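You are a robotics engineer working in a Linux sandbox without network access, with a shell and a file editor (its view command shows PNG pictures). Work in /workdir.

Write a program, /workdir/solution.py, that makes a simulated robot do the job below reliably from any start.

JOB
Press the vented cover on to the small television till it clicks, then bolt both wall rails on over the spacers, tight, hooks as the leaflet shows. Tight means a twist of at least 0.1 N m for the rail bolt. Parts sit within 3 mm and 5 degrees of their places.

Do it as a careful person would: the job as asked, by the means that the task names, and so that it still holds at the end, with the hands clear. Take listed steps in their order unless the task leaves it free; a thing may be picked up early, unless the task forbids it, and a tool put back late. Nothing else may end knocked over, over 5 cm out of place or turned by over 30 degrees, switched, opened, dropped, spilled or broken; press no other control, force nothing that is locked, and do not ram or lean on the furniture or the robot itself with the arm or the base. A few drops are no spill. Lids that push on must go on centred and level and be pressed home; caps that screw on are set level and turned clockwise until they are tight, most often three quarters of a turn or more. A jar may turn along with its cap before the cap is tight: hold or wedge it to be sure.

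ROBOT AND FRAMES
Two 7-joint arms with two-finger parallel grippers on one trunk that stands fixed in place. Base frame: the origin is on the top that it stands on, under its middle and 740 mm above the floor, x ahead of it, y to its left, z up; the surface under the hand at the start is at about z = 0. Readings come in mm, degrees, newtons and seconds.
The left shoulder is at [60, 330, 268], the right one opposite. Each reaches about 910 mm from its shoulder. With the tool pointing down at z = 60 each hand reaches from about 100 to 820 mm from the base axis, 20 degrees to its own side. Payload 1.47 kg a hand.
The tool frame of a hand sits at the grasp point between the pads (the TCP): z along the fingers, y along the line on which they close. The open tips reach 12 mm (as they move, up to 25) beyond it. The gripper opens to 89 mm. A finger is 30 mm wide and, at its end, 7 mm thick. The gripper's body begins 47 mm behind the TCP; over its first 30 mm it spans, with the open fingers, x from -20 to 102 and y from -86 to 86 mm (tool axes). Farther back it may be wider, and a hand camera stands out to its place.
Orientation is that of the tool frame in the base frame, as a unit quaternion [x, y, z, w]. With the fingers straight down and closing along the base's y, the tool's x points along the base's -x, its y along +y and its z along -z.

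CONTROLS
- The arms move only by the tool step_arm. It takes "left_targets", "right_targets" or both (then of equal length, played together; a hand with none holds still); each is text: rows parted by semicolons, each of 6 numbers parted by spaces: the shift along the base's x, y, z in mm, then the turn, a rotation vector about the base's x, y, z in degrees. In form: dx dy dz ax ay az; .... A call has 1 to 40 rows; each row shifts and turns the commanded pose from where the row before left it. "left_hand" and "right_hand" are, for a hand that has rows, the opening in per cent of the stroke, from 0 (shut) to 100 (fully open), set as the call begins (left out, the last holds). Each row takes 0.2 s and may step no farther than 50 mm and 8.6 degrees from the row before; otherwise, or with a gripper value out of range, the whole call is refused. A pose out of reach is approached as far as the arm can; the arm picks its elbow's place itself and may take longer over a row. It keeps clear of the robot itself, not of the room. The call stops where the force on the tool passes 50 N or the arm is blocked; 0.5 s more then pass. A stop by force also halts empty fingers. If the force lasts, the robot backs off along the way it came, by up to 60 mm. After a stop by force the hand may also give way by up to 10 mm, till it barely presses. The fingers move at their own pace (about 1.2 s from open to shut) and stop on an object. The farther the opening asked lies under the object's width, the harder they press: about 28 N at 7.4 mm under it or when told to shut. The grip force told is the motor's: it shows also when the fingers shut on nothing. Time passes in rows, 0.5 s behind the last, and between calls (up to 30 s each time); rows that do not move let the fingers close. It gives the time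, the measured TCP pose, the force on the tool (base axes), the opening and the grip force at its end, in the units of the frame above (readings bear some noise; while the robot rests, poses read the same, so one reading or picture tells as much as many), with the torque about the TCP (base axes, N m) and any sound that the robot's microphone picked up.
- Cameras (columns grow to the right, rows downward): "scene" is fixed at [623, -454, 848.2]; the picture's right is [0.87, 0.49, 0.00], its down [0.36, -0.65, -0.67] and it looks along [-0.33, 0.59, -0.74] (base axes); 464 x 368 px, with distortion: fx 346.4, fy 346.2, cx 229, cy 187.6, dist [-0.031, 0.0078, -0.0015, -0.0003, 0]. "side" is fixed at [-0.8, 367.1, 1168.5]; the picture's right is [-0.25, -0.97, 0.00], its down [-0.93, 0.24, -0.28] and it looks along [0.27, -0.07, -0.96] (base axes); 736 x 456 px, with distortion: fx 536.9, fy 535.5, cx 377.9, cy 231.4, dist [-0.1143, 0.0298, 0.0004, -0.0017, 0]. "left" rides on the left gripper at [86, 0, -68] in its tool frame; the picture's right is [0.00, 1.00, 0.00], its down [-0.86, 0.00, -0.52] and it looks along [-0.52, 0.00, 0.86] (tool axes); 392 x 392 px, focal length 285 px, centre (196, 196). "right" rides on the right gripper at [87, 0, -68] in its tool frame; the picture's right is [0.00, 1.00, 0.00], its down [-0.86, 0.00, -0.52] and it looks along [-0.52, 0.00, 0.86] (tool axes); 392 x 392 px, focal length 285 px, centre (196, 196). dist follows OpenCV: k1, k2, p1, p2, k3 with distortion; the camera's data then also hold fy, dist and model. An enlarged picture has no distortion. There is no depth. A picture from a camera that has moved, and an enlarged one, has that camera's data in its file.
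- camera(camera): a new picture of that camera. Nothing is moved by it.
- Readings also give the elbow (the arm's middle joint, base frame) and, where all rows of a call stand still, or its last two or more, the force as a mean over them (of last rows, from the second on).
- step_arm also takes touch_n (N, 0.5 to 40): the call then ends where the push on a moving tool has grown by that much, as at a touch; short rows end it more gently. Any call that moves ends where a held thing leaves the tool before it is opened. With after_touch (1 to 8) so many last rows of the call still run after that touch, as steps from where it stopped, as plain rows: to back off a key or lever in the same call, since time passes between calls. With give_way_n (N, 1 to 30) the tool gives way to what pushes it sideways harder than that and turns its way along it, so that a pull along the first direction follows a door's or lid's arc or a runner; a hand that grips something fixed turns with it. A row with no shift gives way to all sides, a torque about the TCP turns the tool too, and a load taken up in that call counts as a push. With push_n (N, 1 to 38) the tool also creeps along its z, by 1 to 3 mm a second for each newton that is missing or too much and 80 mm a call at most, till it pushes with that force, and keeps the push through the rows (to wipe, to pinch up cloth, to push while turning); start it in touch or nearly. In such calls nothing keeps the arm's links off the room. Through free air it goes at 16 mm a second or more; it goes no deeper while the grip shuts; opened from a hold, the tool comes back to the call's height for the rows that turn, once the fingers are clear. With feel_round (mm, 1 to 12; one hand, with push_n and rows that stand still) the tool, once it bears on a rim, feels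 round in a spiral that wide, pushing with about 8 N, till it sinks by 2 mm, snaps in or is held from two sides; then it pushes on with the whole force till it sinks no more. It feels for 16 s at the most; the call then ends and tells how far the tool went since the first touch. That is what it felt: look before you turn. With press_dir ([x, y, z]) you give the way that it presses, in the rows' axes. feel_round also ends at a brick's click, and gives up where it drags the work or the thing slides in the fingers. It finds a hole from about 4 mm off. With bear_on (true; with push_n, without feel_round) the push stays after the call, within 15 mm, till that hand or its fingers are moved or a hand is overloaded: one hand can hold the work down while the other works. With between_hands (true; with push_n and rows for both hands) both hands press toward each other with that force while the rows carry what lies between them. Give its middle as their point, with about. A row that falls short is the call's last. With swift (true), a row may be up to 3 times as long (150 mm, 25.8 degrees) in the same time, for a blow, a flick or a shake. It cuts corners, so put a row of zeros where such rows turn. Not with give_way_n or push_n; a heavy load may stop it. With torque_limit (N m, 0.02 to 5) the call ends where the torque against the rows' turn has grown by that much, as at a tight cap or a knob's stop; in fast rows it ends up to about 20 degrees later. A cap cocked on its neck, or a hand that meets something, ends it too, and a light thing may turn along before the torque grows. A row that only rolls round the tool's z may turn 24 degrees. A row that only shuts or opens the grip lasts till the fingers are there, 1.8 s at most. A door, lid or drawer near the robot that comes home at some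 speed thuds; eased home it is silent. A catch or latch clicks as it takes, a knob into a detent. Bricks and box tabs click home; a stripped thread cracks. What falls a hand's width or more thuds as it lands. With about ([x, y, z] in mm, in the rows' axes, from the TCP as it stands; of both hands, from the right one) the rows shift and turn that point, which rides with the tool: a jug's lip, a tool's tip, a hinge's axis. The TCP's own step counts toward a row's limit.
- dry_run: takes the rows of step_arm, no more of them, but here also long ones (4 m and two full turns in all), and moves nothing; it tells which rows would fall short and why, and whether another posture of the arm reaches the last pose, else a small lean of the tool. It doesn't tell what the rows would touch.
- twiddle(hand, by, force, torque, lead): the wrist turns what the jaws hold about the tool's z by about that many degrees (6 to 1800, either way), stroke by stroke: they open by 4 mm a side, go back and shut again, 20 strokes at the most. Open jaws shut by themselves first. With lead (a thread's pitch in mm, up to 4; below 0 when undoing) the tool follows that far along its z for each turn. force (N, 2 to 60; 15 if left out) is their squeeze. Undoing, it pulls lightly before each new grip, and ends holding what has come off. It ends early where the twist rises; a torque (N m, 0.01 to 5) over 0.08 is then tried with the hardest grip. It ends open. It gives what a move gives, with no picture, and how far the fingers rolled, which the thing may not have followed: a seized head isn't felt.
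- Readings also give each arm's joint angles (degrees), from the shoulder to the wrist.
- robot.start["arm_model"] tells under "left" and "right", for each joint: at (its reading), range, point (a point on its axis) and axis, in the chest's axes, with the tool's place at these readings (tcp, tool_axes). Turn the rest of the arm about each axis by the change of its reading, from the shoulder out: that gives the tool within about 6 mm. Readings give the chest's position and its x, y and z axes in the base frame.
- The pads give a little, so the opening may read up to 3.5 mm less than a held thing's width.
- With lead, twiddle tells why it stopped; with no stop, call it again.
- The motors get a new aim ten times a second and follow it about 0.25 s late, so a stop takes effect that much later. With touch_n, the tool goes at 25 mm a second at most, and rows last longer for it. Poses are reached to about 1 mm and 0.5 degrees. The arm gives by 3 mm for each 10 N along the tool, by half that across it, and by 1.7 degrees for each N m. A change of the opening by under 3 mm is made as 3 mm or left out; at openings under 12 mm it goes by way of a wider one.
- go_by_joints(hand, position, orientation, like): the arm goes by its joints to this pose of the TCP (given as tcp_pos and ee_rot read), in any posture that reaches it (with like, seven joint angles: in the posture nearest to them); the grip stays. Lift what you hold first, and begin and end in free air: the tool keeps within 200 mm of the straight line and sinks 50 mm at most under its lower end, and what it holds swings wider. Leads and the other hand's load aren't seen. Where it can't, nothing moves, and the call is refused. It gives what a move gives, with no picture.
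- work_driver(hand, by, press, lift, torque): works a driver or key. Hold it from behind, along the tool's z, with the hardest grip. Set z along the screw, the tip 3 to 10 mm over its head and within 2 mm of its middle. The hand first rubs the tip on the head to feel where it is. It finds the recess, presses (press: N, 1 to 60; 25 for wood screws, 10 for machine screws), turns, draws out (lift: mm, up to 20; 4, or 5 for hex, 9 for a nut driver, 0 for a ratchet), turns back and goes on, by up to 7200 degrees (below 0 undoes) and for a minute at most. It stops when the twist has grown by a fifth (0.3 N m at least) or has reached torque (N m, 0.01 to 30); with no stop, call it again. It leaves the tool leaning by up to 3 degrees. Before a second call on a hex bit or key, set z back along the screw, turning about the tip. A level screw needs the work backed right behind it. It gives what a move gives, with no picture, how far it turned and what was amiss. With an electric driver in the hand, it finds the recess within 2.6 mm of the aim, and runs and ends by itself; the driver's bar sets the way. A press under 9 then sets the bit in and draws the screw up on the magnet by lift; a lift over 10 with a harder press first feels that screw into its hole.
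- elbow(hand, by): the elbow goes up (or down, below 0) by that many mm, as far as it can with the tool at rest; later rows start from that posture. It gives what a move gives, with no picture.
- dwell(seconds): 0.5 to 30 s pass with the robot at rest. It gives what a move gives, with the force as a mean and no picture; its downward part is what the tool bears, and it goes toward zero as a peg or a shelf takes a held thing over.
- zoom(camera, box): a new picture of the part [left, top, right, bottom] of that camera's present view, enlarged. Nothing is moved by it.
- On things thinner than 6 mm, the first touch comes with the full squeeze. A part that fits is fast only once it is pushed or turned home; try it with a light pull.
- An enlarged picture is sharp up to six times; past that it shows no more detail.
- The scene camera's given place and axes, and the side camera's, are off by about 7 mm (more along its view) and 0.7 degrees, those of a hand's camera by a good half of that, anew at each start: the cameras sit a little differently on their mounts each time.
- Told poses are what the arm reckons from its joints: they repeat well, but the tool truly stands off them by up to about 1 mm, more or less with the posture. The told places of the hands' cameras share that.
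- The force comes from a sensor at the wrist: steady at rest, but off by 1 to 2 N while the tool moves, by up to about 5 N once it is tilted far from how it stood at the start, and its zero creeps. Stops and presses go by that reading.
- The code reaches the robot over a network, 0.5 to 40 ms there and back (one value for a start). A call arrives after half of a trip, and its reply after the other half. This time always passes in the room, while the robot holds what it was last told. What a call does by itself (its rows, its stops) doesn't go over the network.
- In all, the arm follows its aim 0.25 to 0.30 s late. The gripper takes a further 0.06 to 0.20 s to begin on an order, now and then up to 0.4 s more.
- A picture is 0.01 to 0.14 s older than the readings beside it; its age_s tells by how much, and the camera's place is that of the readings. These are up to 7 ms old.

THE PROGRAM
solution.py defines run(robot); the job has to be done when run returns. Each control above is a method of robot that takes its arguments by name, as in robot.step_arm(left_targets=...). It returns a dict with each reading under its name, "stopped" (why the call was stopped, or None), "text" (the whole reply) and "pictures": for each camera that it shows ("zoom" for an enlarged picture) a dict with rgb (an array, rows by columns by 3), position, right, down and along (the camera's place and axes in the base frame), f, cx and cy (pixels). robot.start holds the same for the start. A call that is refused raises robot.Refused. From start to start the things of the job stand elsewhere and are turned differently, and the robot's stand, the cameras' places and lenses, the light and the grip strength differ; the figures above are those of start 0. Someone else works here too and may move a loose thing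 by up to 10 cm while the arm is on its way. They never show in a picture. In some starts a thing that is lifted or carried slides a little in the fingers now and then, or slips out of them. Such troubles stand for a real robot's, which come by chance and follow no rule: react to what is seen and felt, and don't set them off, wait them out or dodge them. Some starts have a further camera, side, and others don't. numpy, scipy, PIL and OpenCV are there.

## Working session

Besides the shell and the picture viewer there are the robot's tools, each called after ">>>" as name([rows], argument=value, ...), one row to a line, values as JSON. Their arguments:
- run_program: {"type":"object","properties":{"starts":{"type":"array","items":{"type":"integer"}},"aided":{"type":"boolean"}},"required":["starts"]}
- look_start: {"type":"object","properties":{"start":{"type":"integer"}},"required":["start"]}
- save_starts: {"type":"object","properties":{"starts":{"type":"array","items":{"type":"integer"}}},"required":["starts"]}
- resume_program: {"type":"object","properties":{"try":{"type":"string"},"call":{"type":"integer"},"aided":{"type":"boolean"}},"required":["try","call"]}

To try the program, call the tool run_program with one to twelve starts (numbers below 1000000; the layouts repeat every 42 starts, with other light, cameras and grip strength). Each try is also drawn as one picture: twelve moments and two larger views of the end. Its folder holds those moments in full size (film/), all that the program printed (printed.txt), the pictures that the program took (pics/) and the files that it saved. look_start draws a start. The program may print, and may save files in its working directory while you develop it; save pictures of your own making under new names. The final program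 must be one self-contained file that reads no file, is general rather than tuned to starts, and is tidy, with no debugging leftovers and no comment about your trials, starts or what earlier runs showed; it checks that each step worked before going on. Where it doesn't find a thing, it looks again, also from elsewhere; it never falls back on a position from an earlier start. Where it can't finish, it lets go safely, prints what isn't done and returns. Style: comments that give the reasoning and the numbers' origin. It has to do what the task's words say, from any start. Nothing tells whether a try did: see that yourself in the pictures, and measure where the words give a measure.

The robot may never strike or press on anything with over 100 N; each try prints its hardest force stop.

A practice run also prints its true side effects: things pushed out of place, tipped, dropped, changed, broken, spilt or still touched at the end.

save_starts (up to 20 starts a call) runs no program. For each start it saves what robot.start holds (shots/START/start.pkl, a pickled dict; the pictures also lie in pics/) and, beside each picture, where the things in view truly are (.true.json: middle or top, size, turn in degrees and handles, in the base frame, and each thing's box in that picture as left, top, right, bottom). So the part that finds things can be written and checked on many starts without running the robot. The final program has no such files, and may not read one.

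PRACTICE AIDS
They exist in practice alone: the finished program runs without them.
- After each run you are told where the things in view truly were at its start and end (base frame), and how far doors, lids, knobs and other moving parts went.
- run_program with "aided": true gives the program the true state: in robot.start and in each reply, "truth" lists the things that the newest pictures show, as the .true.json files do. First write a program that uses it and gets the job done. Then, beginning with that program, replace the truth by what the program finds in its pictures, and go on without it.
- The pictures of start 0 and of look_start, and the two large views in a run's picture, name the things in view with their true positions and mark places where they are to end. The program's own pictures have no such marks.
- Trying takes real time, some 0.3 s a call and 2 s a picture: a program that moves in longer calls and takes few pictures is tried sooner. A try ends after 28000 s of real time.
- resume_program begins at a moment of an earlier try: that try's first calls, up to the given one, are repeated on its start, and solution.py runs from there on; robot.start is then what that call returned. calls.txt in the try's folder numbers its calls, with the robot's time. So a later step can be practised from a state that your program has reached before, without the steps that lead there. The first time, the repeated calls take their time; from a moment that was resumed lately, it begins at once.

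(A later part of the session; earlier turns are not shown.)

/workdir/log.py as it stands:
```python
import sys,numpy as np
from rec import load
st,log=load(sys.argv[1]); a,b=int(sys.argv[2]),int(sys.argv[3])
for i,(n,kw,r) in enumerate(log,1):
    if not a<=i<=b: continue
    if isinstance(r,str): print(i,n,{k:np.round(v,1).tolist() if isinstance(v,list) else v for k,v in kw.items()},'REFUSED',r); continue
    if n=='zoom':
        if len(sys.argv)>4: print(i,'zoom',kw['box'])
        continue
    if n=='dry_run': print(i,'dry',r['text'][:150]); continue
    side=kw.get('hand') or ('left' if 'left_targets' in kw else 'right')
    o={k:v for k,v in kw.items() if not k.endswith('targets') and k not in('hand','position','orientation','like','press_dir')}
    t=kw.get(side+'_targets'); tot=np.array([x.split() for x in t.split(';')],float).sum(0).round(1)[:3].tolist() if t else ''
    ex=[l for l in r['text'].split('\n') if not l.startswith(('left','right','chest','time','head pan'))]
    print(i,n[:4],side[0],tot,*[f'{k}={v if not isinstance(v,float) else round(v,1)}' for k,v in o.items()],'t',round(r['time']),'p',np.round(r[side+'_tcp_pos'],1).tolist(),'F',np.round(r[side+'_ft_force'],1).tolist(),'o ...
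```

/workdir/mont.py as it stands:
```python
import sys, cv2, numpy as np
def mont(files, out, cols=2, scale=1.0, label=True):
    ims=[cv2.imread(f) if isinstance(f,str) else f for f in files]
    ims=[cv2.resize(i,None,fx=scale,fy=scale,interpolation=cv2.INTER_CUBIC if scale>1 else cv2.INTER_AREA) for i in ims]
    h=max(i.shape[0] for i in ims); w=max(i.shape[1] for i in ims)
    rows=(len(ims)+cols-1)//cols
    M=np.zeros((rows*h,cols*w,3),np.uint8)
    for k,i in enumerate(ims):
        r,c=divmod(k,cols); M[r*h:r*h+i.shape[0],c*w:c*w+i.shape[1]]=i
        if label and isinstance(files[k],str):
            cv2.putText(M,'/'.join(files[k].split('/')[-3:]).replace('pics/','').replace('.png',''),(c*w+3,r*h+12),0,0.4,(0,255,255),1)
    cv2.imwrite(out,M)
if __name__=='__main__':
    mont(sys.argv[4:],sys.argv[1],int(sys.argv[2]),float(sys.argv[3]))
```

>>> run_program(starts=[239,244,205,206,207,208,209,210,211,212,213,214], aided=true)

```text
start 239: the program ran to its end; ended at 609 s after 474 calls; force stops 0; side effects: none; picture: runs/032_start239/film.png
truly, at the start (base frame, mm): rail spacer middle [295.0, 497.0, 7.0], turned 128.0 degrees; rail spacer middle [479.0, 673.0, 7.0], turned 31.0 degrees; rail spacer middle [249.0, 439.0, 7.0], turned -10.0 degrees; rail spacer middle [266.0, 543.0, 7.0], turned -80.0 degrees; short wall rail middle [180.0, -119.0, 13.0], turned -99.0 degrees; short wall rail middle [262.0, -193.0, 13.0], turned 91.0 degrees; vented cover middle [106.0, 528.0, 19.0], turned -175.0 degrees; rail bolt middle [401.0, -204.0, 13.0], turned -26.0 degrees; rail bolt middle [75.0, -227.0, 13.0], turned 44.0 degrees; rail bolt middle [402.0, -261.0, 13.0], turned 49.0 degrees; coin middle [120.0, 942.0, 209.0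], turned -90.0 degrees; electric cross screwdriver middle [494.0, -151.0, 159.0], turned -91.0 degrees; small television middle [307.0, 160.0, 33.0], turned -90.0 degrees; leaflet middle [581.0, 160.0, 133.0], turned -90.0 degrees; way bar (green end pushed in: it drives in; red: o middle [489.0, -151.0, 108.0], slid to 5.0 (shut -5.0, open 5.0); job card middle [-70.0, 982.0, 208.0], turned 0.0 degrees
truly, at the end (base frame, mm): rail spacer middle [250.0, 210.0, 62.0], turned 67.0 degrees; rail spacer middle [250.0, 110.0, 62.0], turned -59.0 degrees; rail spacer middle [350.0, 211.0, 62.0], turned -39.0 degrees; rail spacer middle [350.0, 110.0, 62.0], turned -95.0 degrees; short wall rail middle [301.0, 110.0, 82.0], turned -90.0 degrees; short wall rail middle [300.0, 210.0, 82.0], turned -90.0 degrees; vented cover middle [300.0, 160.0, 56.0], turned -90.0 degrees; rail bolt middle [350.0, 110.0, 62.0], turned 28.0 degrees; rail bolt middle [250.0, 210.0, 62.0], turned -77.0 degrees; rail bolt middle [250.0, 110.0, 62.0], turned -30.0 degrees; coin middle [120.0, 942.0, 209.0], turned -90.0 degrees
truly, parts that move: way bar (green end pushed in: it drives in; red: o slides from -5 (shut) to 5 (open) mm: 5 at the start, 5 to 5 on the way, 5 at the end; electric cross screwdriver shaft turns from 0 (shut) to 360 (open) degrees: 0 at the start, -7712.2 to 0 on the way, -7712.2 at the end
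226 TROUBLE fit_rail (0, 1) the rail has been moved
229 TROUBLE fit_rail (0, 1) the rail is not where it was
Done: the cover is on and both rails are bolted tight.
calls 431 cpu 30

start 244: the program ran to its end; ended at 576 s after 456 calls; force stops 0; side effects: none; picture: runs/032_start244/film.png
truly, at the start (base frame, mm): rail spacer middle [391.0, 642.0, 7.0], turned 163.0 degrees; rail spacer middle [560.0, 369.0, 7.0], turned -94.0 degrees; rail spacer middle [443.0, 478.0, 7.0], turned 47.0 degrees; rail spacer middle [165.0, 240.0, 7.0], turned -138.0 degrees; short wall rail middle [296.0, -180.0, 13.0], turned -91.0 degrees; short wall rail middle [396.0, -417.0, 13.0], turned 89.0 degrees; vented cover middle [213.0, 469.0, 19.0], turned -163.0 degrees; rail bolt middle [115.0, -233.0, 13.0], turned -72.0 degrees; rail bolt middle [228.0, -359.0, 13.0], turned -162.0 degrees; rail bolt middle [152.0, -200.0, 13.0], turned 11.0 degrees; rail bolt middle [163.0, -239.0, 13.0], turned -54.0 degrees; electric cross screwdriver middle [549.0, -208.0, 159.0], turned -101.0 degrees; leaflet middle [631.0, 110.0, 133.0], turned -90.0 degrees; small television middle [357.0, 110.0, 33.0], turned -90.0 degrees; electric cross screwdriver shaft middle [549.0, -208.0, 55.0], turned to 0.0 degrees (shut 0.0, open 360.0); tool block middle [550.0, -208.0, 35.0], turned -101.0 degrees
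truly, at the end (base frame, mm): rail spacer middle [401.0, 59.0, 62.0], turned 88.0 degrees; rail spacer middle [301.0, 60.0, 62.0], turned -138.0 degrees; rail spacer middle [301.0, 159.0, 62.0], turned -13.0 degrees; rail spacer middle [401.0, 160.0, 62.0], turned -108.0 degrees; short wall rail middle [350.0, 159.0, 82.0], turned -90.0 degrees; short wall rail middle [351.0, 59.0, 82.0], turned -90.0 degrees; vented cover middle [350.0, 110.0, 56.0], turned -90.0 degrees; rail bolt middle [301.0, 160.0, 62.0], turned -162.0 degrees; rail bolt middle [300.0, 60.0, 62.0], turned -86.0 degrees; rail bolt middle [401.0, 160.0, 62.0], turned -80.0 degrees; rail bolt middle [400.0, 60.0, 62.0], turned -175.0 degrees; coin middle [170.0, 892.0, 209.0], turned -90.0 degrees; coin middle [120.0, 902.0, 209.0], turned -90.0 degrees
truly, parts that move: electric cross screwdriver shaft turns from 0 (shut) to 360 (open) degrees: 0 at the start, -7617.5 to 0 on the way, -7617.5 at the end; way bar (green end pushed in: it drives in; red: o slides from -5 (shut) to 5 (open) mm: 5 at the start, 5 to 5 on the way, 5 at the end
Done: the cover is on and both rails are bolted tight.
calls 415 cpu 30

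start 205: the program ran to its end; ended at 553 s after 445 calls; force stops 0; side effects: none; picture: runs/032_start205/film.png
truly, at the start (base frame, mm): rail spacer middle [382.0, 603.0, 7.0], turned 119.0 degrees; rail spacer middle [124.0, 409.0, 7.0], turned 28.0 degrees; rail spacer middle [365.0, 526.0, 7.0], turned 167.0 degrees; rail spacer middle [480.0, 468.0, 7.0], turned -171.0 degrees; short wall rail middle [328.0, -78.0, 13.0], turned -84.0 degrees; short wall rail middle [324.0, -145.0, 13.0], turned 89.0 degrees; vented cover middle [182.0, 577.0, 19.0], turned -160.0 degrees; rail bolt middle [176.0, -153.0, 13.0], turned 21.0 degrees; rail bolt middle [166.0, -260.0, 13.0], turned 155.0 degrees; rail bolt middle [429.0, -308.0, 13.0], turned 95.0 degrees; rail bolt middle [429.0, -257.0, 13.0], turned -126.0 degrees; electric cross screwdriver middle [496.0, -159.0, 159.0], turned -97.0 degrees; leaflet middle [631.0, 210.0, 133.0], turned -90.0 degrees; small television middle [357.0, 210.0, 33.0], turned -90.0 degrees; way bar (green end pushed in: it drives in; red: o middle [491.0, -158.0, 108.0], slid to 5.0 (shut -5.0, open 5.0); coin middle [120.0, 1002.0, 209.0], turned -90.0 degrees
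truly, at the end (base frame, mm): rail spacer middle [301.0, 161.0, 62.0], turned 44.0 degrees; rail spacer middle [401.0, 260.0, 62.0], turned 11.0 degrees; rail spacer middle [401.0, 160.0, 62.0], turned 122.0 degrees; rail spacer middle [301.0, 260.0, 62.0], turned -171.0 degrees; short wall rail middle [351.0, 260.0, 82.0], turned -90.0 degrees; short wall rail middle [350.0, 160.0, 82.0], turned -90.0 degrees; vented cover middle [351.0, 210.0, 56.0], turned -90.0 degrees; rail bolt middle [401.0, 160.0, 62.0], turned -112.0 degrees
truly, parts that move: way bar (green end pushed in: it drives in; red: o slides from -5 (shut) to 5 (open) mm: 5 at the start, 5 to 5 on the way, 5 at the end; electric cross screwdriver shaft turns from 0 (shut) to 360 (open) degrees: 0 at the start, -7620 to 0 on the way, -7620 at the end
213 TROUBLE fit_rail (0, 1) the rail has been moved
Done: the cover is on and both rails are bolted tight.
calls 403 cpu 30

start 206: the program ran to its end; ended at 609 s after 486 calls; force stops 0; side effects: none; picture: runs/032_start206/film.png
truly, at the start (base frame, mm): rail spacer middle [497.0, 127.0, 7.0], turned -62.0 degrees; rail spacer middle [294.0, 164.0, 7.0], turned 50.0 degrees; rail spacer middle [413.0, 159.0, 7.0], turned -85.0 degrees; rail spacer middle [123.0, -72.0, 7.0], turned -56.0 degrees; short wall rail middle [330.0, -480.0, 13.0], turned -88.0 degrees; short wall rail middle [50.0, -574.0, 13.0], turned 0.0 degrees; vented cover middle [170.0, 169.0, 19.0], turned -83.0 degrees; rail bolt middle [436.0, -645.0, 13.0], turned -158.0 degrees; rail bolt middle [464.0, -680.0, 13.0], turned 53.0 degrees; rail bolt middle [249.0, -547.0, 13.0], turned 64.0 degrees; leaflet middle [627.0, -189.0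, 133.0], turned -91.0 degrees; cross screwdriver middle [598.0, 175.0, 15.0], turned -90.0 degrees; small television middle [357.0, -190.0, 33.0], turned -90.0 degrees
truly, at the end (base frame, mm): rail spacer middle [401.0, -139.0, 62.0], turned 84.0 degrees; rail spacer middle [401.0, -240.0, 62.0], turned 65.0 degrees; rail spacer middle [300.0, -239.0, 62.0], turned -115.0 degrees; rail spacer middle [301.0, -140.0, 62.0], turned -70.0 degrees; short wall rail middle [351.0, -139.0, 82.0], turned -90.0 degrees; short wall rail middle [350.0, -239.0, 82.0], turned -91.0 degrees; vented cover middle [350.0, -189.0, 56.0], turned -90.0 degrees; rail bolt middle [400.0, -239.0, 62.0], turned -38.0 degrees; coin middle [170.0, 592.0, 209.0], turned -90.0 degrees; coin middle [120.0, 602.0, 209.0], turned -90.0 degrees
truly, parts that move: way bar (green end pushed in: it drives in; red: o slides from -5 (shut) to 5 (open) mm: 5 at the start, 5 to 5 on the way, 5 at the end; electric cross screwdriver shaft turns from 0 (shut) to 360 (open) degrees: 0 at the start, -7655.1 to 0 on the way, -7655.1 at the end
104 TROUBLE fit_spacer (0,) the spacer has been moved
187 TROUBLE fit_spacer (3,) the hand has no room at the spacer
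213 TROUBLE fit_spacer (3,) a spacer had first to be moved to a free spot
Done: the cover is on and both rails are bolted tight.
calls 439 cpu 36

start 207: the program ran to its end; ended at 558 s after 436 calls; force stops 0; side effects: none; picture: runs/032_start207/film.png
truly, at the start (base frame, mm): rail spacer middle [405.0, 725.0, 7.0], turned -130.0 degrees; rail spacer middle [134.0, 396.0, 7.0], turned -93.0 degrees; rail spacer middle [540.0, 466.0, 7.0], turned -124.0 degrees; rail spacer middle [427.0, 600.0, 7.0], turned -164.0 degrees; short wall rail middle [310.0, -74.0, 13.0], turned -87.0 degrees; short wall rail middle [79.0, -186.0, 13.0], turned -43.0 degrees; vented cover middle [198.0, 593.0, 19.0], turned 19.0 degrees; rail bolt middle [386.0, -253.0, 13.0], turned 54.0 degrees; rail bolt middle [467.0, -173.0, 13.0], turned 40.0 degrees; rail bolt middle [239.0, -311.0, 13.0], turned 73.0 degrees; rail bolt middle [322.0, -160.0, 13.0], turned 177.0 degrees; electric cross screwdriver middle [554.0, -115.0, 159.0], turned -93.0 degrees; way bar (green end pushed in: it drives in; red: o middle [549.0, -115.0, 108.0], slid to 5.0 (shut -5.0, open 5.0); leaflet middle [631.0, 210.0, 133.0], turned -90.0 degrees; small television middle [357.0, 210.0, 33.0], turned -90.0 degrees; electric cross screwdriver shaft middle [555.0, -115.0, 55.0], turned to 0.0 degrees (shut 0.0, open 360.0)
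truly, at the end (base frame, mm): rail spacer middle [301.0, 159.0, 62.0], turned 110.0 degrees; rail spacer middle [301.0, 260.0, 62.0], turned 101.0 degrees; rail spacer middle [401.0, 159.0, 62.0], turned 122.0 degrees; short wall rail middle [351.0, 260.0, 82.0], turned -90.0 degrees; short wall rail middle [351.0, 159.0, 82.0], turned -90.0 degrees; vented cover middle [351.0, 210.0, 56.0], turned -90.0 degrees; rail bolt middle [401.0, 160.0, 62.0], turned -2.0 degrees
truly, parts that move: way bar (green end pushed in: it drives in; red: o slides from -5 (shut) to 5 (open) mm: 5 at the start, 5 to 5 on the way, 5 at the end; electric cross screwdriver shaft turns from 0 (shut) to 360 (open) degrees: 0 at the start, -7726.6 to 0 on the way, -7726.6 at the end
Done: the cover is on and both rails are bolted tight.
calls 395 cpu 31

start 208: the program ran to its end; ended at 570 s after 457 calls; force stops 0; side effects: none; picture: runs/032_start208/film.png
truly, at the start (base frame, mm): rail spacer middle [411.0, 766.0, 7.0], turned 21.0 degrees; rail spacer middle [427.0, 726.0, 7.0], turned 69.0 degrees; rail spacer middle [358.0, 567.0, 7.0], turned -127.0 degrees; rail spacer middle [377.0, 664.0, 7.0], turned -151.0 degrees; short wall rail middle [231.0, -81.0, 13.0], turned 86.0 degrees; short wall rail middle [299.0, -147.0, 13.0], turned 87.0 degrees; vented cover middle [208.0, 577.0, 19.0], turned 160.0 degrees; rail bolt middle [456.0, -52.0, 13.0], turned 165.0 degrees; rail bolt middle [425.0, -230.0, 13.0], turned 37.0 degrees; rail bolt middle [403.0, -291.0, 13.0], turned -127.0 degrees; coin middle [170.0, 992.0, 209.0], turned -90.0 degrees; electric cross screwdriver middle [553.0, -132.0, 159.0], turned -130.0 degrees;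 job card middle [-20.0, 1032.0, 208.0], turned 0.0 degrees; way bar (green end pushed in: it drives in; red: o middle [550.0, -129.0, 108.0], slid to 5.0 (shut -5.0, open 5.0); small television middle [357.0, 210.0, 33.0], turned -90.0 degrees; leaflet middle [630.0, 197.0, 133.0], turned -89.0 degrees
truly, at the end (base frame, mm): rail spacer middle [300.0, 160.0, 62.0], turned -96.0 degrees; rail spacer middle [400.0, 160.0, 62.0], turned -7.0 degrees; rail spacer middle [400.0, 260.0, 62.0], turned 127.0 degrees; rail spacer middle [300.0, 260.0, 62.0], turned 179.0 degrees; short wall rail middle [350.0, 160.0, 82.0], turned -90.0 degrees; short wall rail middle [351.0, 260.0, 82.0], turned -90.0 degrees; vented cover middle [350.0, 210.0, 56.0], turned -90.0 degrees; rail bolt middle [300.0, 260.0, 62.0], turned 179.0 degrees; rail bolt middle [400.0, 160.0, 62.0], turned -25.0 degrees; rail bolt middle [300.0, 160.0, 62.0], turned -172.0 degrees; rail bolt middle [400.0, 260.0, 62.0], turned -98.0 degrees
truly, parts that move: way bar (green end pushed in: it drives in; red: o slides from -5 (shut) to 5 (open) mm: 5 at the start, 5 to 5 on the way, 5 at the end; electric cross screwdriver shaft turns from 0 (shut) to 360 (open) degrees: 0 at the start, -7665.3 to 0 on the way, -7665.3 at the end
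Done: the cover is on and both rails are bolted tight.
calls 416 cpu 29

start 209: the program ran to its end; ended at 556 s after 443 calls; force stops 0; side effects: none; picture: runs/032_start209/film.png
truly, at the start (base frame, mm): rail spacer middle [358.0, 692.0, 7.0], turned -80.0 degrees; rail spacer middle [372.0, 606.0, 7.0], turned -169.0 degrees; rail spacer middle [418.0, 511.0, 7.0], turned -159.0 degrees; rail spacer middle [177.0, 437.0, 7.0], turned 82.0 degrees; short wall rail middle [91.0, -193.0, 13.0], turned 52.0 degrees; short wall rail middle [348.0, -120.0, 13.0], turned 79.0 degrees; vented cover middle [208.0, 641.0, 19.0], turned 52.0 degrees; rail bolt middle [125.0, 19.0, 13.0], turned 17.0 degrees; rail bolt middle [457.0, -193.0, 13.0], turned 45.0 degrees; rail bolt middle [355.0, -50.0, 13.0], turned 150.0 degrees; electric cross screwdriver middle [515.0, -97.0, 159.0], turned -87.0 degrees; way bar (green end pushed in: it drives in; red: o middle [510.0, -97.0, 108.0], slid to 5.0 (shut -5.0, open 5.0); small television middle [357.0, 210.0, 33.0], turned -90.0 degrees; electric cross screwdriver shaft middle [516.0, -97.0, 55.0], turned to 0.0 degrees (shut 0.0, open 360.0); tool block middle [516.0, -97.0, 35.0], turned -87.0 degrees; leaflet middle [631.0, 210.0, 133.0], turned -90.0 degrees
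truly, at the end (base frame, mm): rail spacer middle [300.0, 159.0, 62.0], turned -140.0 degrees; rail spacer middle [400.0, 160.0, 62.0], turned 71.0 degrees; rail spacer middle [300.0, 260.0, 62.0], turned -145.0 degrees; rail spacer middle [401.0, 260.0, 62.0], turned 22.0 degrees; short wall rail middle [350.0, 159.0, 82.0], turned -90.0 degrees; short wall rail middle [350.0, 259.0, 82.0], turned -90.0 degrees; vented cover middle [350.0, 210.0, 56.0], turned -90.0 degrees; rail bolt middle [400.0, 260.0, 62.0], turned -44.0 degrees; rail bolt middle [400.0, 160.0, 62.0], turned 77.0 degrees; rail bolt middle [300.0, 160.0, 62.0], turned -70.0 degrees
truly, parts that move: way bar (green end pushed in: it drives in; red: o slides from -5 (shut) to 5 (open) mm: 5 at the start, 5 to 5 on the way, 5 at the end; electric cross screwdriver shaft turns from 0 (shut) to 360 (open) degrees: 0 at the start, -7611.8 to 0 on the way, -7611.8 at the end
Done: the cover is on and both rails are bolted tight.
calls 402 cpu 28

start 210: the program ran to its end; ended at 621 s after 515 calls; force stops 0; side effects: none; picture: runs/032_start210/film.png
truly, at the start (base frame, mm): rail spacer middle [448.0, 501.0, 7.0], turned 147.0 degrees; rail spacer middle [109.0, 399.0, 7.0], turned 117.0 degrees; rail spacer middle [419.0, 715.0, 7.0], turned -97.0 degrees; rail spacer middle [370.0, 727.0, 7.0], turned -1.0 degrees; short wall rail middle [330.0, -80.0, 13.0], turned -88.0 degrees; short wall rail middle [283.0, -153.0, 13.0], turned -103.0 degrees; vented cover middle [309.0, 559.0, 19.0], turned 98.0 degrees; rail bolt middle [227.0, -310.0, 13.0], turned 180.0 degrees; rail bolt middle [169.0, 4.0, 13.0], turned 62.0 degrees; rail bolt middle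 [477.0, -190.0, 13.0], turned 119.0 degrees; rail bolt middle [152.0, -133.0, 13.0], turned 131.0 degrees; small television middle [357.0, 210.0, 33.0], turned -90.0 degrees; electric cross screwdriver middle [620.0, -105.0, 159.0], turned -119.0 degrees; way bar (green end pushed in: it drives in; red: o middle [616.0, -103.0, 108.0], slid to 5.0 (shut -5.0, open 5.0); leaflet middle [631.0, 210.0, 133.0], turned -90.0 degrees; electric cross screwdriver shaft middle [620.0, -105.0, 55.0], turned to 0.0 degrees (shut 0.0, open 360.0)
truly, at the end (base frame, mm): rail spacer middle [300.0, 260.0, 62.0], turned 128.0 degrees; rail spacer middle [401.0, 259.0, 62.0], turned 26.0 degrees; rail spacer middle [299.0, 160.0, 62.0], turned 127.0 degrees; rail spacer middle [400.0, 160.0, 62.0], turned -106.0 degrees; short wall rail middle [350.0, 260.0, 82.0], turned -91.0 degrees; short wall rail middle [350.0, 160.0, 82.0], turned -90.0 degrees; vented cover middle [350.0, 210.0, 56.0], turned -90.0 degrees; rail bolt middle [300.0, 260.0, 62.0], turned 97.0 degrees; rail bolt middle [400.0, 260.0, 62.0], turned -58.0 degrees; rail bolt middle [300.0, 160.0, 62.0], turned 89.0 degrees; rail bolt middle [400.0, 160.0, 62.0], turned -39.0 degrees
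truly, parts that move: way bar (green end pushed in: it drives in; red: o slides from -5 (shut) to 5 (open) mm: 5 at the start, 5 to 5 on the way, 5 at the end; electric cross screwdriver shaft turns from 0 (shut) to 360 (open) degrees: 0 at the start, -7625.5 to 0 on the way, -7625.5 at the end
212 TROUBLE fit_spacer (3,) a spacer had first to be moved to a free spot
Done: the cover is on and both rails are bolted tight.
calls 470 cpu 43

start 211: the program ran to its end; ended at 567 s after 448 calls; force stops 0; side effects: none; picture: runs/032_start211/film.png
truly, at the start (base frame, mm): rail spacer middle [365.0, 669.0, 7.0], turned 159.0 degrees; rail spacer middle [539.0, 448.0, 7.0], turned 27.0 degrees; rail spacer middle [485.0, 637.0, 7.0], turned 161.0 degrees; rail spacer middle [127.0, 443.0, 7.0], turned -172.0 degrees; short wall rail middle [210.0, -85.0, 13.0], turned -88.0 degrees; short wall rail middle [318.0, -145.0, 13.0], turned 92.0 degrees; vented cover middle [206.0, 605.0, 19.0], turned -70.0 degrees; electric cross screwdriver middle [525.0, -151.0, 159.0], turned -112.0 degrees; way bar (green end pushed in: it drives in; red: o middle [520.0, -149.0, 108.0], slid to 5.0 (shut -5.0, open 5.0); electric cross screwdriver shaft middle [525.0, -151.0, 55.0], turned to 0.0 degrees (shut 0.0, open 360.0); leaflet middle [631.0, 210.0, 133.0], turned -90.0 degrees; tool block middle [526.0, -151.0, 35.0], turned -112.0 degrees; small television middle [357.0, 210.0, 33.0], turned -90.0 degrees; cross screwdriver middle [535.0, 579.0, 15.0], turned -86.0 degrees
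truly, at the end (base frame, mm): rail spacer middle [400.0, 160.0, 62.0], turned 68.0 degrees; rail spacer middle [301.0, 260.0, 62.0], turned -107.0 degrees; rail spacer middle [301.0, 161.0, 62.0], turned 70.0 degrees; rail spacer middle [401.0, 260.0, 62.0], turned 159.0 degrees; short wall rail middle [350.0, 160.0, 82.0], turned -91.0 degrees; short wall rail middle [351.0, 260.0, 82.0], turned -90.0 degrees; vented cover middle [351.0, 210.0, 56.0], turned -90.0 degrees; rail bolt middle [301.0, 260.0, 62.0], turned 88.0 degrees
truly, parts that move: way bar (green end pushed in: it drives in; red: o slides from -5 (shut) to 5 (open) mm: 5 at the start, 5 to 5 on the way, 5 at the end; electric cross screwdriver shaft turns from 0 (shut) to 360 (open) degrees: 0 at the start, -7816.9 to 0 on the way, -7816.9 at the end
Done: the cover is on and both rails are bolted tight.
calls 407 cpu 30

start 212: the program ran to its end; ended at 726 s after 585 calls; force stops 0; side effects: none; picture: runs/032_start212/film.png
truly, at the start (base frame, mm): rail spacer middle [406.0, 657.0, 7.0], turned 47.0 degrees; rail spacer middle [353.0, 520.0, 7.0], turned -51.0 degrees; rail spacer middle [403.0, 579.0, 7.0], turned -54.0 degrees; rail spacer middle [440.0, 556.0, 7.0], turned -172.0 degrees; short wall rail middle [315.0, -86.0, 13.0], turned -88.0 degrees; short wall rail middle [327.0, -164.0, 13.0], turned 90.0 degrees; vented cover middle [198.0, 562.0, 19.0], turned 117.0 degrees; rail bolt middle [378.0, -326.0, 13.0], turned 105.0 degrees; rail bolt middle [328.0, -291.0, 13.0], turned 96.0 degrees; rail bolt middle [335.0, -323.0, 13.0], turned -32.0 degrees; rail bolt middle [141.0, -68.0, 13.0], turned 54.0 degrees; electric cross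 screwdriver middle [507.0, -171.0, 159.0], turned -106.0 degrees; way bar (green end pushed in: it drives in; red: o middle [503.0, -170.0, 108.0], slid to 5.0 (shut -5.0, open 5.0); cross screwdriver middle [540.0, 583.0, 15.0], turned -120.0 degrees; small television middle [357.0, 210.0, 33.0], turned -90.0 degrees; electric cross screwdriver shaft middle [508.0, -171.0, 55.0], turned to 0.0 degrees (shut 0.0, open 360.0)
truly, at the end (base frame, mm): rail spacer middle [401.0, 259.0, 62.0], turned -61.0 degrees; rail spacer middle [301.0, 260.0, 62.0], turned -14.0 degrees; rail spacer middle [400.0, 160.0, 62.0], turned -106.0 degrees; rail spacer middle [300.0, 161.0, 62.0], turned 112.0 degrees; short wall rail middle [351.0, 260.0, 82.0], turned -91.0 degrees; short wall rail middle [350.0, 161.0, 82.0], turned -91.0 degrees; vented cover middle [350.0, 210.0, 56.0], turned -90.0 degrees; rail bolt middle [300.0, 160.0, 62.0], turned 81.0 degrees; rail bolt middle [300.0, 260.0, 62.0], turned -34.0 degrees; rail bolt middle [400.0, 160.0, 62.0], turned -47.0 degrees; rail bolt middle [400.0, 260.0, 62.0], turned 36.0 degrees
truly, parts that move: way bar (green end pushed in: it drives in; red: o slides from -5 (shut) to 5 (open) mm: 5 at the start, 5 to 5 on the way, 5 at the end; electric cross screwdriver shaft turns from 0 (shut) to 360 (open) degrees: 0 at the start, -7651.5 to 0 on the way, -7651.5 at the end
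94 TROUBLE fit_spacer (0,) the spacer has been moved
207 TROUBLE fit_rail (2, 3) the rail slipped out of the fingers
224 TROUBLE fit_rail (2, 3) the fingers met something on the way to the rail
242 TROUBLE fit_rail (2, 3) the fingers met something on the way to the rail
287 TROUBLE fit_rail (0, 1) the fingers met something on the way to the rail
306 TROUBLE fit_rail (0, 1) the fingers met something on the way to the rail
319 TROUBLE fit_rail (0, 1) the fingers met something on the way to the rail
330 TROUBLE fit_rail (0, 1) the fingers met something on the way to the rail
348 TROUBLE fit_rail (0, 1) the right arm was stopped: stopped (right hand): the held thing left the tool; the commanded pose is now the measured one
Done: the cover is on and both rails are bolted tight.
calls 534 cpu 48

start 213: the program ran to its end; ended at 763 s after 673 calls; force stops 0; side effects: none; picture: runs/032_start213/film.png
truly, at the start (base frame, mm): rail spacer middle [438.0, 248.0, 7.0], turned 95.0 degrees; rail spacer middle [330.0, 202.0, 7.0], turned 22.0 degrees; rail spacer middle [379.0, 316.0, 7.0], turned 42.0 degrees; rail spacer middle [543.0, 353.0, 7.0], turned 90.0 degrees; short wall rail middle [316.0, -484.0, 13.0], turned -87.0 degrees; short wall rail middle [357.0, -546.0, 13.0], turned 86.0 degrees; vented cover middle [192.0, 155.0, 19.0], turned 18.0 degrees; rail bolt middle [165.0, -531.0, 13.0], turned -178.0 degrees; rail bolt middle [447.0, -442.0, 13.0], turned -117.0 degrees; rail bolt middle [410.0, -601.0, 13.0], turned -112.0 degrees; rail bolt middle [460.0, -608.0, 13.0], turned -19.0 degrees; small television middle [357.0, -190.0, 33.0], turned -90.0 degrees; electric cross screwdriver middle [527.0, -541.0, 159.0],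 turned -100.0 degrees; way bar (green end pushed in: it drives in; red: o middle [523.0, -540.0, 108.0], slid to 5.0 (shut -5.0, open 5.0); leaflet middle [631.0, -190.0, 133.0], turned -90.0 degrees; electric cross screwdriver shaft middle [528.0, -541.0, 55.0], turned to 0.0 degrees (shut 0.0, open 360.0)
truly, at the end (base frame, mm): rail spacer middle [438.0, 248.0, 7.0], turned 95.0 degrees; rail spacer middle [330.0, 202.0, 7.0], turned 22.0 degrees; rail spacer middle [379.0, 316.0, 7.0], turned 42.0 degrees; rail spacer middle [543.0, 353.0, 7.0], turned 90.0 degrees; short wall rail middle [316.0, -484.0, 13.0], turned -87.0 degrees; short wall rail middle [357.0, -546.0, 13.0], turned 86.0 degrees; vented cover middle [291.0, 23.0, 42.0], turned 114.0 degrees; rail bolt middle [165.0, -531.0, 13.0], turned -178.0 degrees; rail bolt middle [447.0, -442.0, 13.0], turned -117.0 degrees; rail bolt middle [410.0, -601.0, 13.0], turned -112.0 degrees; rail bolt middle [460.0, -608.0, 13.0], turned -19.0 degrees; coin middle [170.0, 592.0, 209.0], turned -90.0 degrees
truly, parts that move: way bar (green end pushed in: it drives in; red: o slides from -5 (shut) to 5 (open) mm: 5 at the start, 5 to 5 on the way, 5 at the end; electric cross screwdriver shaft turns from 0 (shut) to 360 (open) degrees: 0 at the start, 0 to 0 on the way, 0 at the end
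76 TROUBLE fit_cover () the right arm was stopped: stopped (right hand): the held thing left the tool; the commanded pose is now the measured one
165 TROUBLE fit_cover () no cover is to be found
247 TROUBLE fit_cover () no cover is to be found
330 TROUBLE fit_cover () no cover is to be found
413 TROUBLE fit_cover () no cover is to be found
496 TROUBLE fit_cover () no cover is to be found
579 TROUBLE fit_cover () no cover is to be found
662 TROUBLE fit_cover () no cover is to be found
Stopped, as no cover is to be found. Not done: press the cover on, set spacer 1, set spacer 2, set spacer 3, set spacer 4, lay the left rail, lay the right rail, put in bolt 1, put in bolt 2, put in bolt 3, put in bolt 4, tighten bolt 1, tighten bolt 2, tighten bolt 3, tighten bolt 4, put the driver back
calls 664 cpu 240

start 214: the program ran to its end; ended at 592 s after 476 calls; force stops 0; side effects: none; picture: runs/032_start214/film.png
truly, at the start (base frame, mm): rail spacer middle [379.0, 564.0, 7.0], turned -138.0 degrees; rail spacer middle [374.0, 701.0, 7.0], turned -26.0 degrees; rail spacer middle [426.0, 675.0, 7.0], turned -62.0 degrees; rail spacer middle [335.0, 486.0, 7.0], turned -32.0 degrees; short wall rail middle [264.0, -61.0, 13.0], turned -90.0 degrees; short wall rail middle [349.0, -154.0, 13.0], turned 94.0 degrees; vented cover middle [201.0, 567.0, 19.0], turned -178.0 degrees; electric cross screwdriver middle [564.0, -123.0, 159.0], turned -104.0 degrees; way bar (green end pushed in: it drives in; red: o middle [560.0, -121.0, 108.0], slid to 5.0 (shut -5.0, open 5.0); leaflet middle [631.0, 210.0, 133.0], turned -90.0 degrees; small television middle [357.0, 210.0, 33.0], turned -90.0 degrees; electric cross screwdriver shaft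 middle [565.0, -123.0, 55.0], turned to 0.0 degrees (shut 0.0, open 360.0); tool block middle [565.0, -123.0, 35.0], turned -104.0 degrees; cross screwdriver middle [522.0, 593.0, 15.0], turned -65.0 degrees
truly, at the end (base frame, mm): rail spacer middle [301.0, 259.0, 62.0], turned 176.0 degrees; rail spacer middle [402.0, 160.0, 62.0], turned -116.0 degrees; rail spacer middle [302.0, 160.0, 62.0], turned -152.0 degrees; rail spacer middle [401.0, 259.0, 62.0], turned -32.0 degrees; short wall rail middle [352.0, 260.0, 82.0], turned -90.0 degrees; short wall rail middle [351.0, 159.0, 82.0], turned -90.0 degrees; vented cover middle [351.0, 210.0, 56.0], turned -90.0 degrees; rail bolt middle [401.0, 260.0, 62.0], turned -134.0 degrees
truly, parts that move: way bar (green end pushed in: it drives in; red: o slides from -5 (shut) to 5 (open) mm: 5 at the start, 5 to 5 on the way, 5 at the end; electric cross screwdriver shaft turns from 0 (shut) to 360 (open) degrees: 0 at the start, -7730.8 to 0 on the way, -7730.7 at the end
79 TROUBLE fit_cover () the cover has been moved
Done: the cover is on and both rails are bolted tight.
calls 434 cpu 35
```

```bash
cd /workdir; python3 summ.py runs/032_start212 runs/032_start213; sed -n '/^18[0-9]/,/^36[0-9]/p' runs/032_start212/notes.txt | cut -c1-260 | grep -v "  ring\| truth" | head -90
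```

```text
032_start212 calls 530 | 94!fit_spacer (0,) the spacer has been moved | 207!fit_rail (2, 3) the rail slipped out of the fingers | 224!fit_rail (2, 3) the fingers met something on the way to the rail | 242!fit_rail (2, 3) the fingers met something on the way to the rail | 287!fit_rail (0, 1) the fingers met something on the way to the rail | 306!fit_rail (0, 1) the fingers met something on the way to the rail | 319!fit_rail (0, 1) the fingers met something on the way to the rail | 330!fit_rail (0, 1) the fingers met something on the way to the rail | 348!fit_rail (0, 1) the right arm was stopped: stopped (right hand): the held thing left the tool; the commanded pose is now the measured one | 367 hand rail 1 [-0. -0.2 -2.7] -1.7 0.97 | 367 peek rail off(tool) [0.2 0. 2.6] tilt 1 0.0 yaw 0 | 407 bolt touch 2.4 [0.6 0.9] | 428 bolt touch 2.7 [0.3 1.2] | 477 bolt touch 2.4 [0.5 1.1] | 493 hand driver 1 [ 0. -0. -3.] 0.0 1.0 | 512 drive 0.0 4.1 [-2.7 1. ] [-0.02 0.01 0.09] ['heard: click', 'stopped: the twist has grown']
032_start213 calls 662 | 76!fit_cover () the right arm was stopped: stopped (right hand): the held thing left the tool; the commanded pose is now the measured one | 165!fit_cover () no cover is to be found | 247!fit_cover () no cover is to be found | 330!fit_cover () no cover is to be found | 413!fit_cover () no cover is to be found | 496!fit_cover () no cover is to be found | 579!fit_cover () no cover is to be found | 662!fit_cover () no cover is to be found
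182 grip spacer left 15.6 [ 0.8 -0.1  0.5] 0
183 in hand spacer 0 [-0.   0.1 -0. ] 0.0 0.77
183 peek spacer off(tool) [0.2 1.  0. ] tilt 0 0.1 yaw 
185 in hand spacer 1 [0. 0. 0.] 0.2 0.83
185 peek spacer off(tool) [0.5 0.9 0.4] tilt 0 0.0 yaw 
187 in hand spacer 1 [ 0.  0. -0.] -0.1 0.97
187 peek spacer off(tool) [ 0.8 -0.1 -0.1] tilt 0 0.1 yaw 
188 mark 3 boss [ 0.  -0.1]
190 spacer touch -0.0
193 mark 3 spacer [ 0.5 -0.4]
196 bore 0.0 1.01
196 measure rail 1.01 [ 0.1 -0.2  0. ]
199 bore 0.0 0.97
199 measure rail 0.97 [ 0.2 -0.   0. ]
206 grip rail left 34.0 [0.2 0.2 0.7] 0
207 TROUBLE fit_rail (2, 3) the rail slipped out of the fingers
212 bore 0.0 1.02
212 measure rail 1.02 [1.5 1.7 0. ]
215 bore 0.0 1.01
215 measure rail 1.01 [-0.5 -0.2  0. ]
224 TROUBLE fit_rail (2, 3) the fingers met something on the way to the rail
231 bore 0.0 0.97
231 measure rail 0.97 [-0.2  0.   0. ]
234 bore 0.0 0.96
234 measure rail 0.96 [ 0.1 -0.4  0. ]
242 TROUBLE fit_rail (2, 3) the fingers met something on the way to the rail
245 bore 0.0 1.01
245 measure rail 1.01 [0.  0.6 0. ]
248 bore 0.0 1.0
248 measure rail 1.0 [ 0.5 -0.9  0. ]
251 grip rail right 34.0 [0.1 0.2 0.2] 0
253 in hand rail 1 [ 0.  -0.2 -0.5] -0.4 0.96
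253 peek rail off(tool) [ 0.4 -0.1  0.4] tilt 0 0.2 yaw 0
256 in hand rail 1 [-0.  -0.2 -0.7] -0.5 1.0
256 peek rail off(tool) [ 0.2 -0.   0.5] tilt 0 0.3 yaw 0
258 mark 2 spacer [0.2 0.5]
265 rail touch 0.5
268   slot 1.0 0.96 [-0.3  0.2]
269   slot 1.0 1.0 [-0.1 -0.5]
269 rail error (array([-0.2, -0.1]), -0.41)
279 bore 0.0 1.01
279 measure rail 1.01 [ 0.1 -0.   0. ]
282 bore 0.0 1.0
282 measure rail 1.0 [-0.2 -0.3  0. ]
287 TROUBLE fit_rail (0, 1) the fingers met something on the way to the rail
294 bore 0.0 0.99
294 measure rail 0.99 [ 0.2 -0.2  0. ]
297 bore 0.0 1.0
297 measure rail 1.0 [0.6 0.2 0. ]
306 TROUBLE fit_rail (0, 1) the fingers met something on the way to the rail
309 bore 0.0 1.03
309 measure rail 1.03 [-0.2  0.   0. ]
312 bore 0.0 0.94
312 measure rail 0.94 [0.3 0.2 0. ]
319 TROUBLE fit_rail (0, 1) the fingers met something on the way to the rail
322 bore 0.0 1.03
322 measure rail 1.03 [-0.3 -0.   0. ]
325 bore 0.0 1.0
325 measure rail 1.0 [1.1 0.3 0. ]
330 TROUBLE fit_rail (0, 1) the fingers met something on the way to the rail
337 bore 0.0 0.99
337 measure rail 0.99 [-0.3  0.4  0. ]
340 bore 0.0 0.96
340 measure rail 0.96 [ 0.6 -0.8  0. ]
345 grip rail right 34.0 [ 0.1 -0.5 -0.3] 0
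347 in hand rail 1 [ 0.  -0.1  0.5] 0.1 0.94
347 peek rail off(tool) [-0.  -0.1 -0.5] tilt 0 0.1 yaw 0
348 TROUBLE fit_rail (0, 1) the right arm was stopped: stopped (right hand): the held thing left the tool; the commanded pose is now the measured one
354 survey right [199.  -2. 425.] {'cover': 0, 'spacer': 0, 'rail': 1, 'bolt': 4, 'driver': 1, 'bolt block': 1, 'other': 2}
357 bore 0.0 0.98
357 measure rail 0.98 [-0.4 -0.3  0. ]
360 bore 0.0 0.99
```

View /workdir/runs/032_start213/film.png

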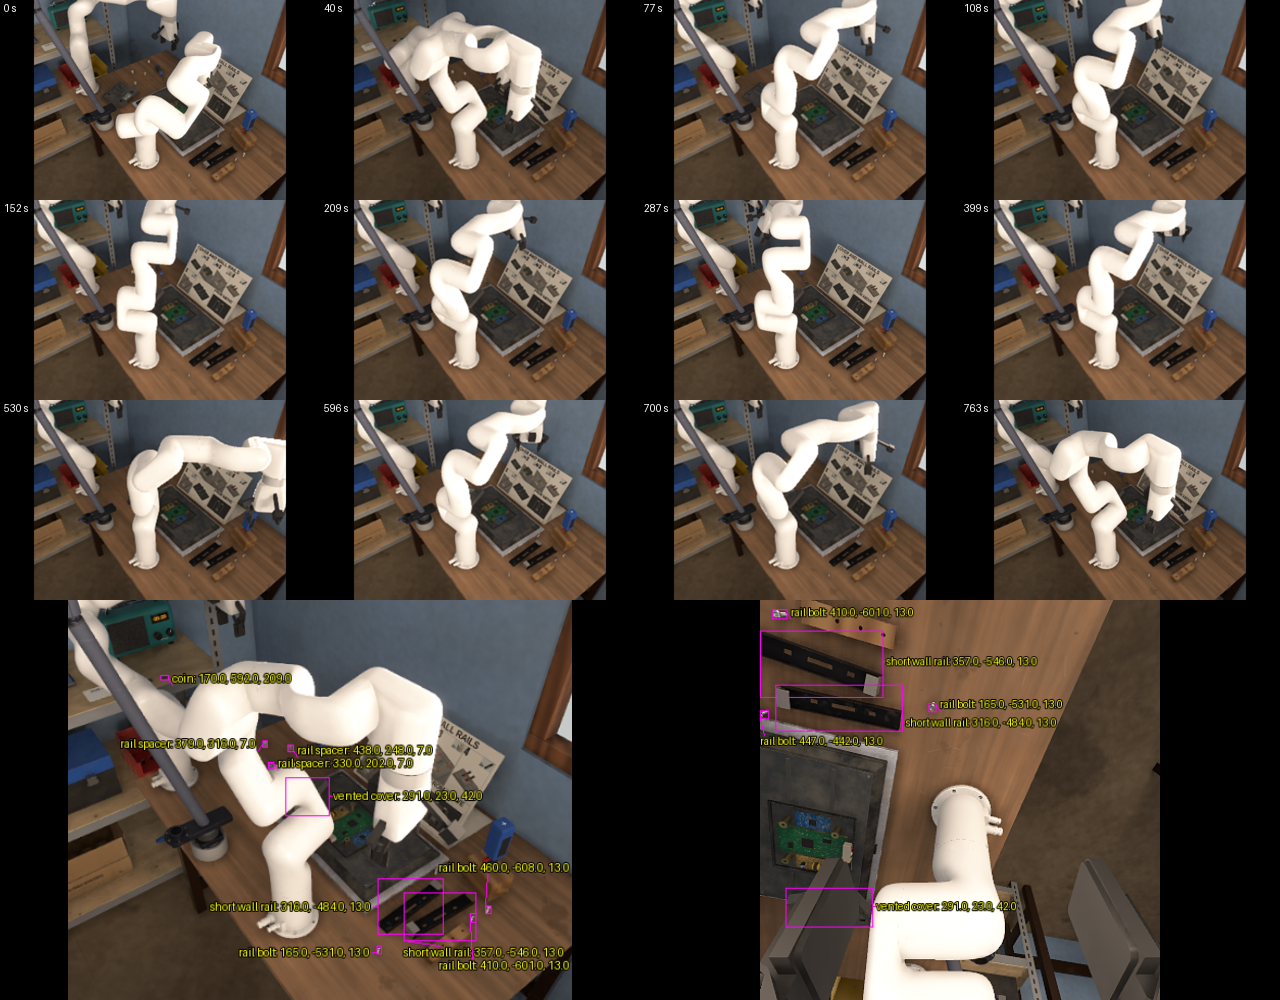

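```bash
cd /workdir; grep -v "^[0-9]*   ring" runs/032_start213/notes.txt | sed -n 1,22p | cut -c1-900; python3 log.py runs/032_start213 68 84 | cut -c1-220; cat pano.py; python3 pano.py runs/032_start213 2 0.8 82 87 92 98
```

```text
23 cal right 31 0.09 err [-1.678, -0.634, -4.334, 0.283, 0.08, 0.064] tv [349.7, -190.06, 0.0, -0.08]
40 cal left 28 0.11 err [1.902, -4.469, -6.645, 0.144, 0.308, 0.077] tv [350.31, -190.47, 0.0, 0.08]
45 survey left [502. 200. 426.] {'cover': 1, 'spacer': 4, 'rail': 0, 'bolt': 0, 'driver': 0, 'bolt block': 0, 'other': 1}
51 survey right [ 346. -694.  425.] {'cover': 1, 'spacer': 4, 'rail': 2, 'bolt': 4, 'driver': 0, 'bolt block': 1, 'other': 1}
57 survey right [330. 183. 425.] {'cover': 1, 'spacer': 4, 'rail': 2, 'bolt': 4, 'driver': 0, 'bolt block': 1, 'other': 1}
63 survey right [ 332. -692.  426.] {'cover': 1, 'spacer': 4, 'rail': 2, 'bolt': 4, 'driver': 1, 'bolt block': 1, 'other': 1}
67 bore 0.0 0.92
67 measure cover 0.92 [-0.5 -0.7  0. ]
70 bore 0.0 0.81
70 measure cover 0.81 [-0.5  0.6  0. ]
73 grip cover right 36.0 [-0.1  0.6 -0.3] 10
75 in hand cover 1 [0.  0.1 1.4] 0.0 0.65
75 peek cover off(tool) [-0.1 -0.2  0.1] tilt 0 0.1 yaw 1
76 TROUBLE fit_cover () the right arm was stopped: stopped (right hand): the held thing left the tool; the commanded pose is now the measured one
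76 truth [('l spacer', [438.0, 248.0, 7.0], 95.0, 0), ('l spacer', [330.0, 202.0, 7.0], 22.0, 0), ('l spacer', [379.0, 316.0, 7.0], 42.0, 0), ('l spacer', [543.0, 353.0, 7.0], 90.0, 0), ('all rail', [316.0, -484.0, 13.0], -87.0, 0), ('all rail', [357.0, -546.0, 13.0], 86.0, 0), ('ed cover', [291.0, 23.0, 42.0], 114.0, 16), ('ail bolt', [165.0, -531.0, 13.0], -178.0, 0), ('ail bolt', [447.0, -442.0, 13.0], -117.0, 0), ('ail bolt', [410.0, -601.0, 13.0], -112.0, 0), ('ail bolt', [460.0, -608.0, 13.0], -19.0, 0), ('levision', [357.0, -190.0, 33.0], -90.0, 0), ('ewdriver', [523.0, 169.0, 15.0], -105.0, 0), ('leaflet', [631.0, -190.0, 133.0], -90.0, 0), ('coin', [170.0, 592.0, 209.0], -90.0, 0)]
82 survey right [329. 184. 426.] {'cover': 0, 'spacer': 4, 'rail': 2, 'bolt': 4, 'driver': 1, 'bolt block': 1, 'other': 1}
88 survey right [ 279. -437.  425.] {'cover': 0, 'spacer': 4, 'rail': 2, 'bolt': 4, 'driver': 1, 'bolt block': 1, 'other': 1}
94 survey right [381. 197. 436.] {'cover': 0, 'spacer': 4, 'rail': 2, 'bolt': 4, 'driver': 1, 'bolt block': 1, 'other': 1}
100 survey right [ 468. -529.  425.] {'cover': 0, 'spacer': 4, 'rail': 2, 'bolt': 4, 'driver': 1, 'bolt block': 1, 'other': 1}
106 survey right [346.  33. 425.] {'cover': 0, 'spacer': 4, 'rail': 2, 'bolt': 4, 'driver': 1, 'bolt block': 1, 'other': 2}
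112 survey right [ 196. -676.  425.] {'cover': 0, 'spacer': 4, 'rail': 2, 'bolt': 4, 'driver': 1, 'bolt block': 1, 'other': 1}
119 survey right [268. 194. 436.] {'cover': 0, 'spacer': 4, 'rail': 2, 'bolt': 4, 'driver': 1, 'bolt block': 1, 'other': 1}
68 dry every row is in reach
69 step r [-5.7, 17.3, -108.3] right_hand=60.8 t 89 p [196.1, 143.9, 90.5] F [-0.1, -0.4, -0.1] o 54.0
71 step r [-0.5, 0.6, 0.0] t 91 p [194.4, 144.9, 91.0] F [0.2, -0.2, -0.1] o 54.0
72 step r [-2.1, 6.6, -39.4] touch_n=7 t 94 p [192.5, 150.8, 51.5] F [-0.4, 0.2, 0.0] o 54.0
73 step r [0.0, 0.0, 0.0] right_hand=0.0 t 95 p [192.4, 150.7, 51.8] F [0.1, -0.2, 0.7] o 36.0
74 step r [7.9, -24.8, 147.7] t 97 p [200.3, 126.2, 199.4] F [-0.1, -0.1, -1.6] o 36.0
76 go_b r  t 100 p [307.3, -3.2, 183.4] F [0.9, -0.7, -0.4] o 0.0 stopped (right hand): the held thing left the tool; the commanded pose is now the measured one
77 go_b r  t 102 p [328.9, 184.2, 425.6] F [-0.4, -0.3, -0.4] o 0.0
78 step r [0.0, 0.0, 0.0] right_hand=100.0 t 104 p [329.4, 183.9, 425.5] F [-0.3, -0.3, -0.4] o 88.4
83 go_b r  t 108 p [443.3, -188.4, 462.5] F [-0.4, -0.3, -0.3] o 88.4
84 go_b r  t 110 p [279.2, -437.0, 425.2] F [0.0, 0.1, -0.2] o 88.4
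"""pano.py run first_call_of_4 [...] : panoramas (or single zooms with 'z' prefix) -> v/a.png"""
import sys,cv2,numpy as np
from rec import load,pic
from mont import mont
st,log=load(sys.argv[1]); ims=[]
for a in sys.argv[4:]:
    n=int(a.lstrip('z'))
    if a[0]=='z': im=cv2.resize(pic(log[n-1][2])['rgb'],(784,784))
    else:
        q=[pic(log[n-4+k][2])['rgb'] for k in range(4)]; im=np.vstack([np.hstack(q[:2]),np.hstack(q[2:])])
    im=im[...,::-1].copy(); cv2.putText(im,a,(3,24),0,0.8,(0,255,255),2); ims.append(im)
mont(ims,'v/a.png',int(sys.argv[2]),float(sys.argv[3]))Traceback (most recent call last):
  File "/workdir/pano.py", line 10, in <module>
    q=[pic(log[n-4+k][2])['rgb'] for k in range(4)]; im=np.vstack([np.hstack(q[:2]),np.hstack(q[2:])])
       ~~~^^^^^^^^^^^^^^^
  File "/workdir/rec.py", line 6, in pic
    p=dict(reply['pictures']['zoom']); p['rgb']=cv2.imdecode(p['rgb'],1); return p
           ~~~~~~~~~~~~~~~~~^^^^^^^^
KeyError: 'zoom'
```

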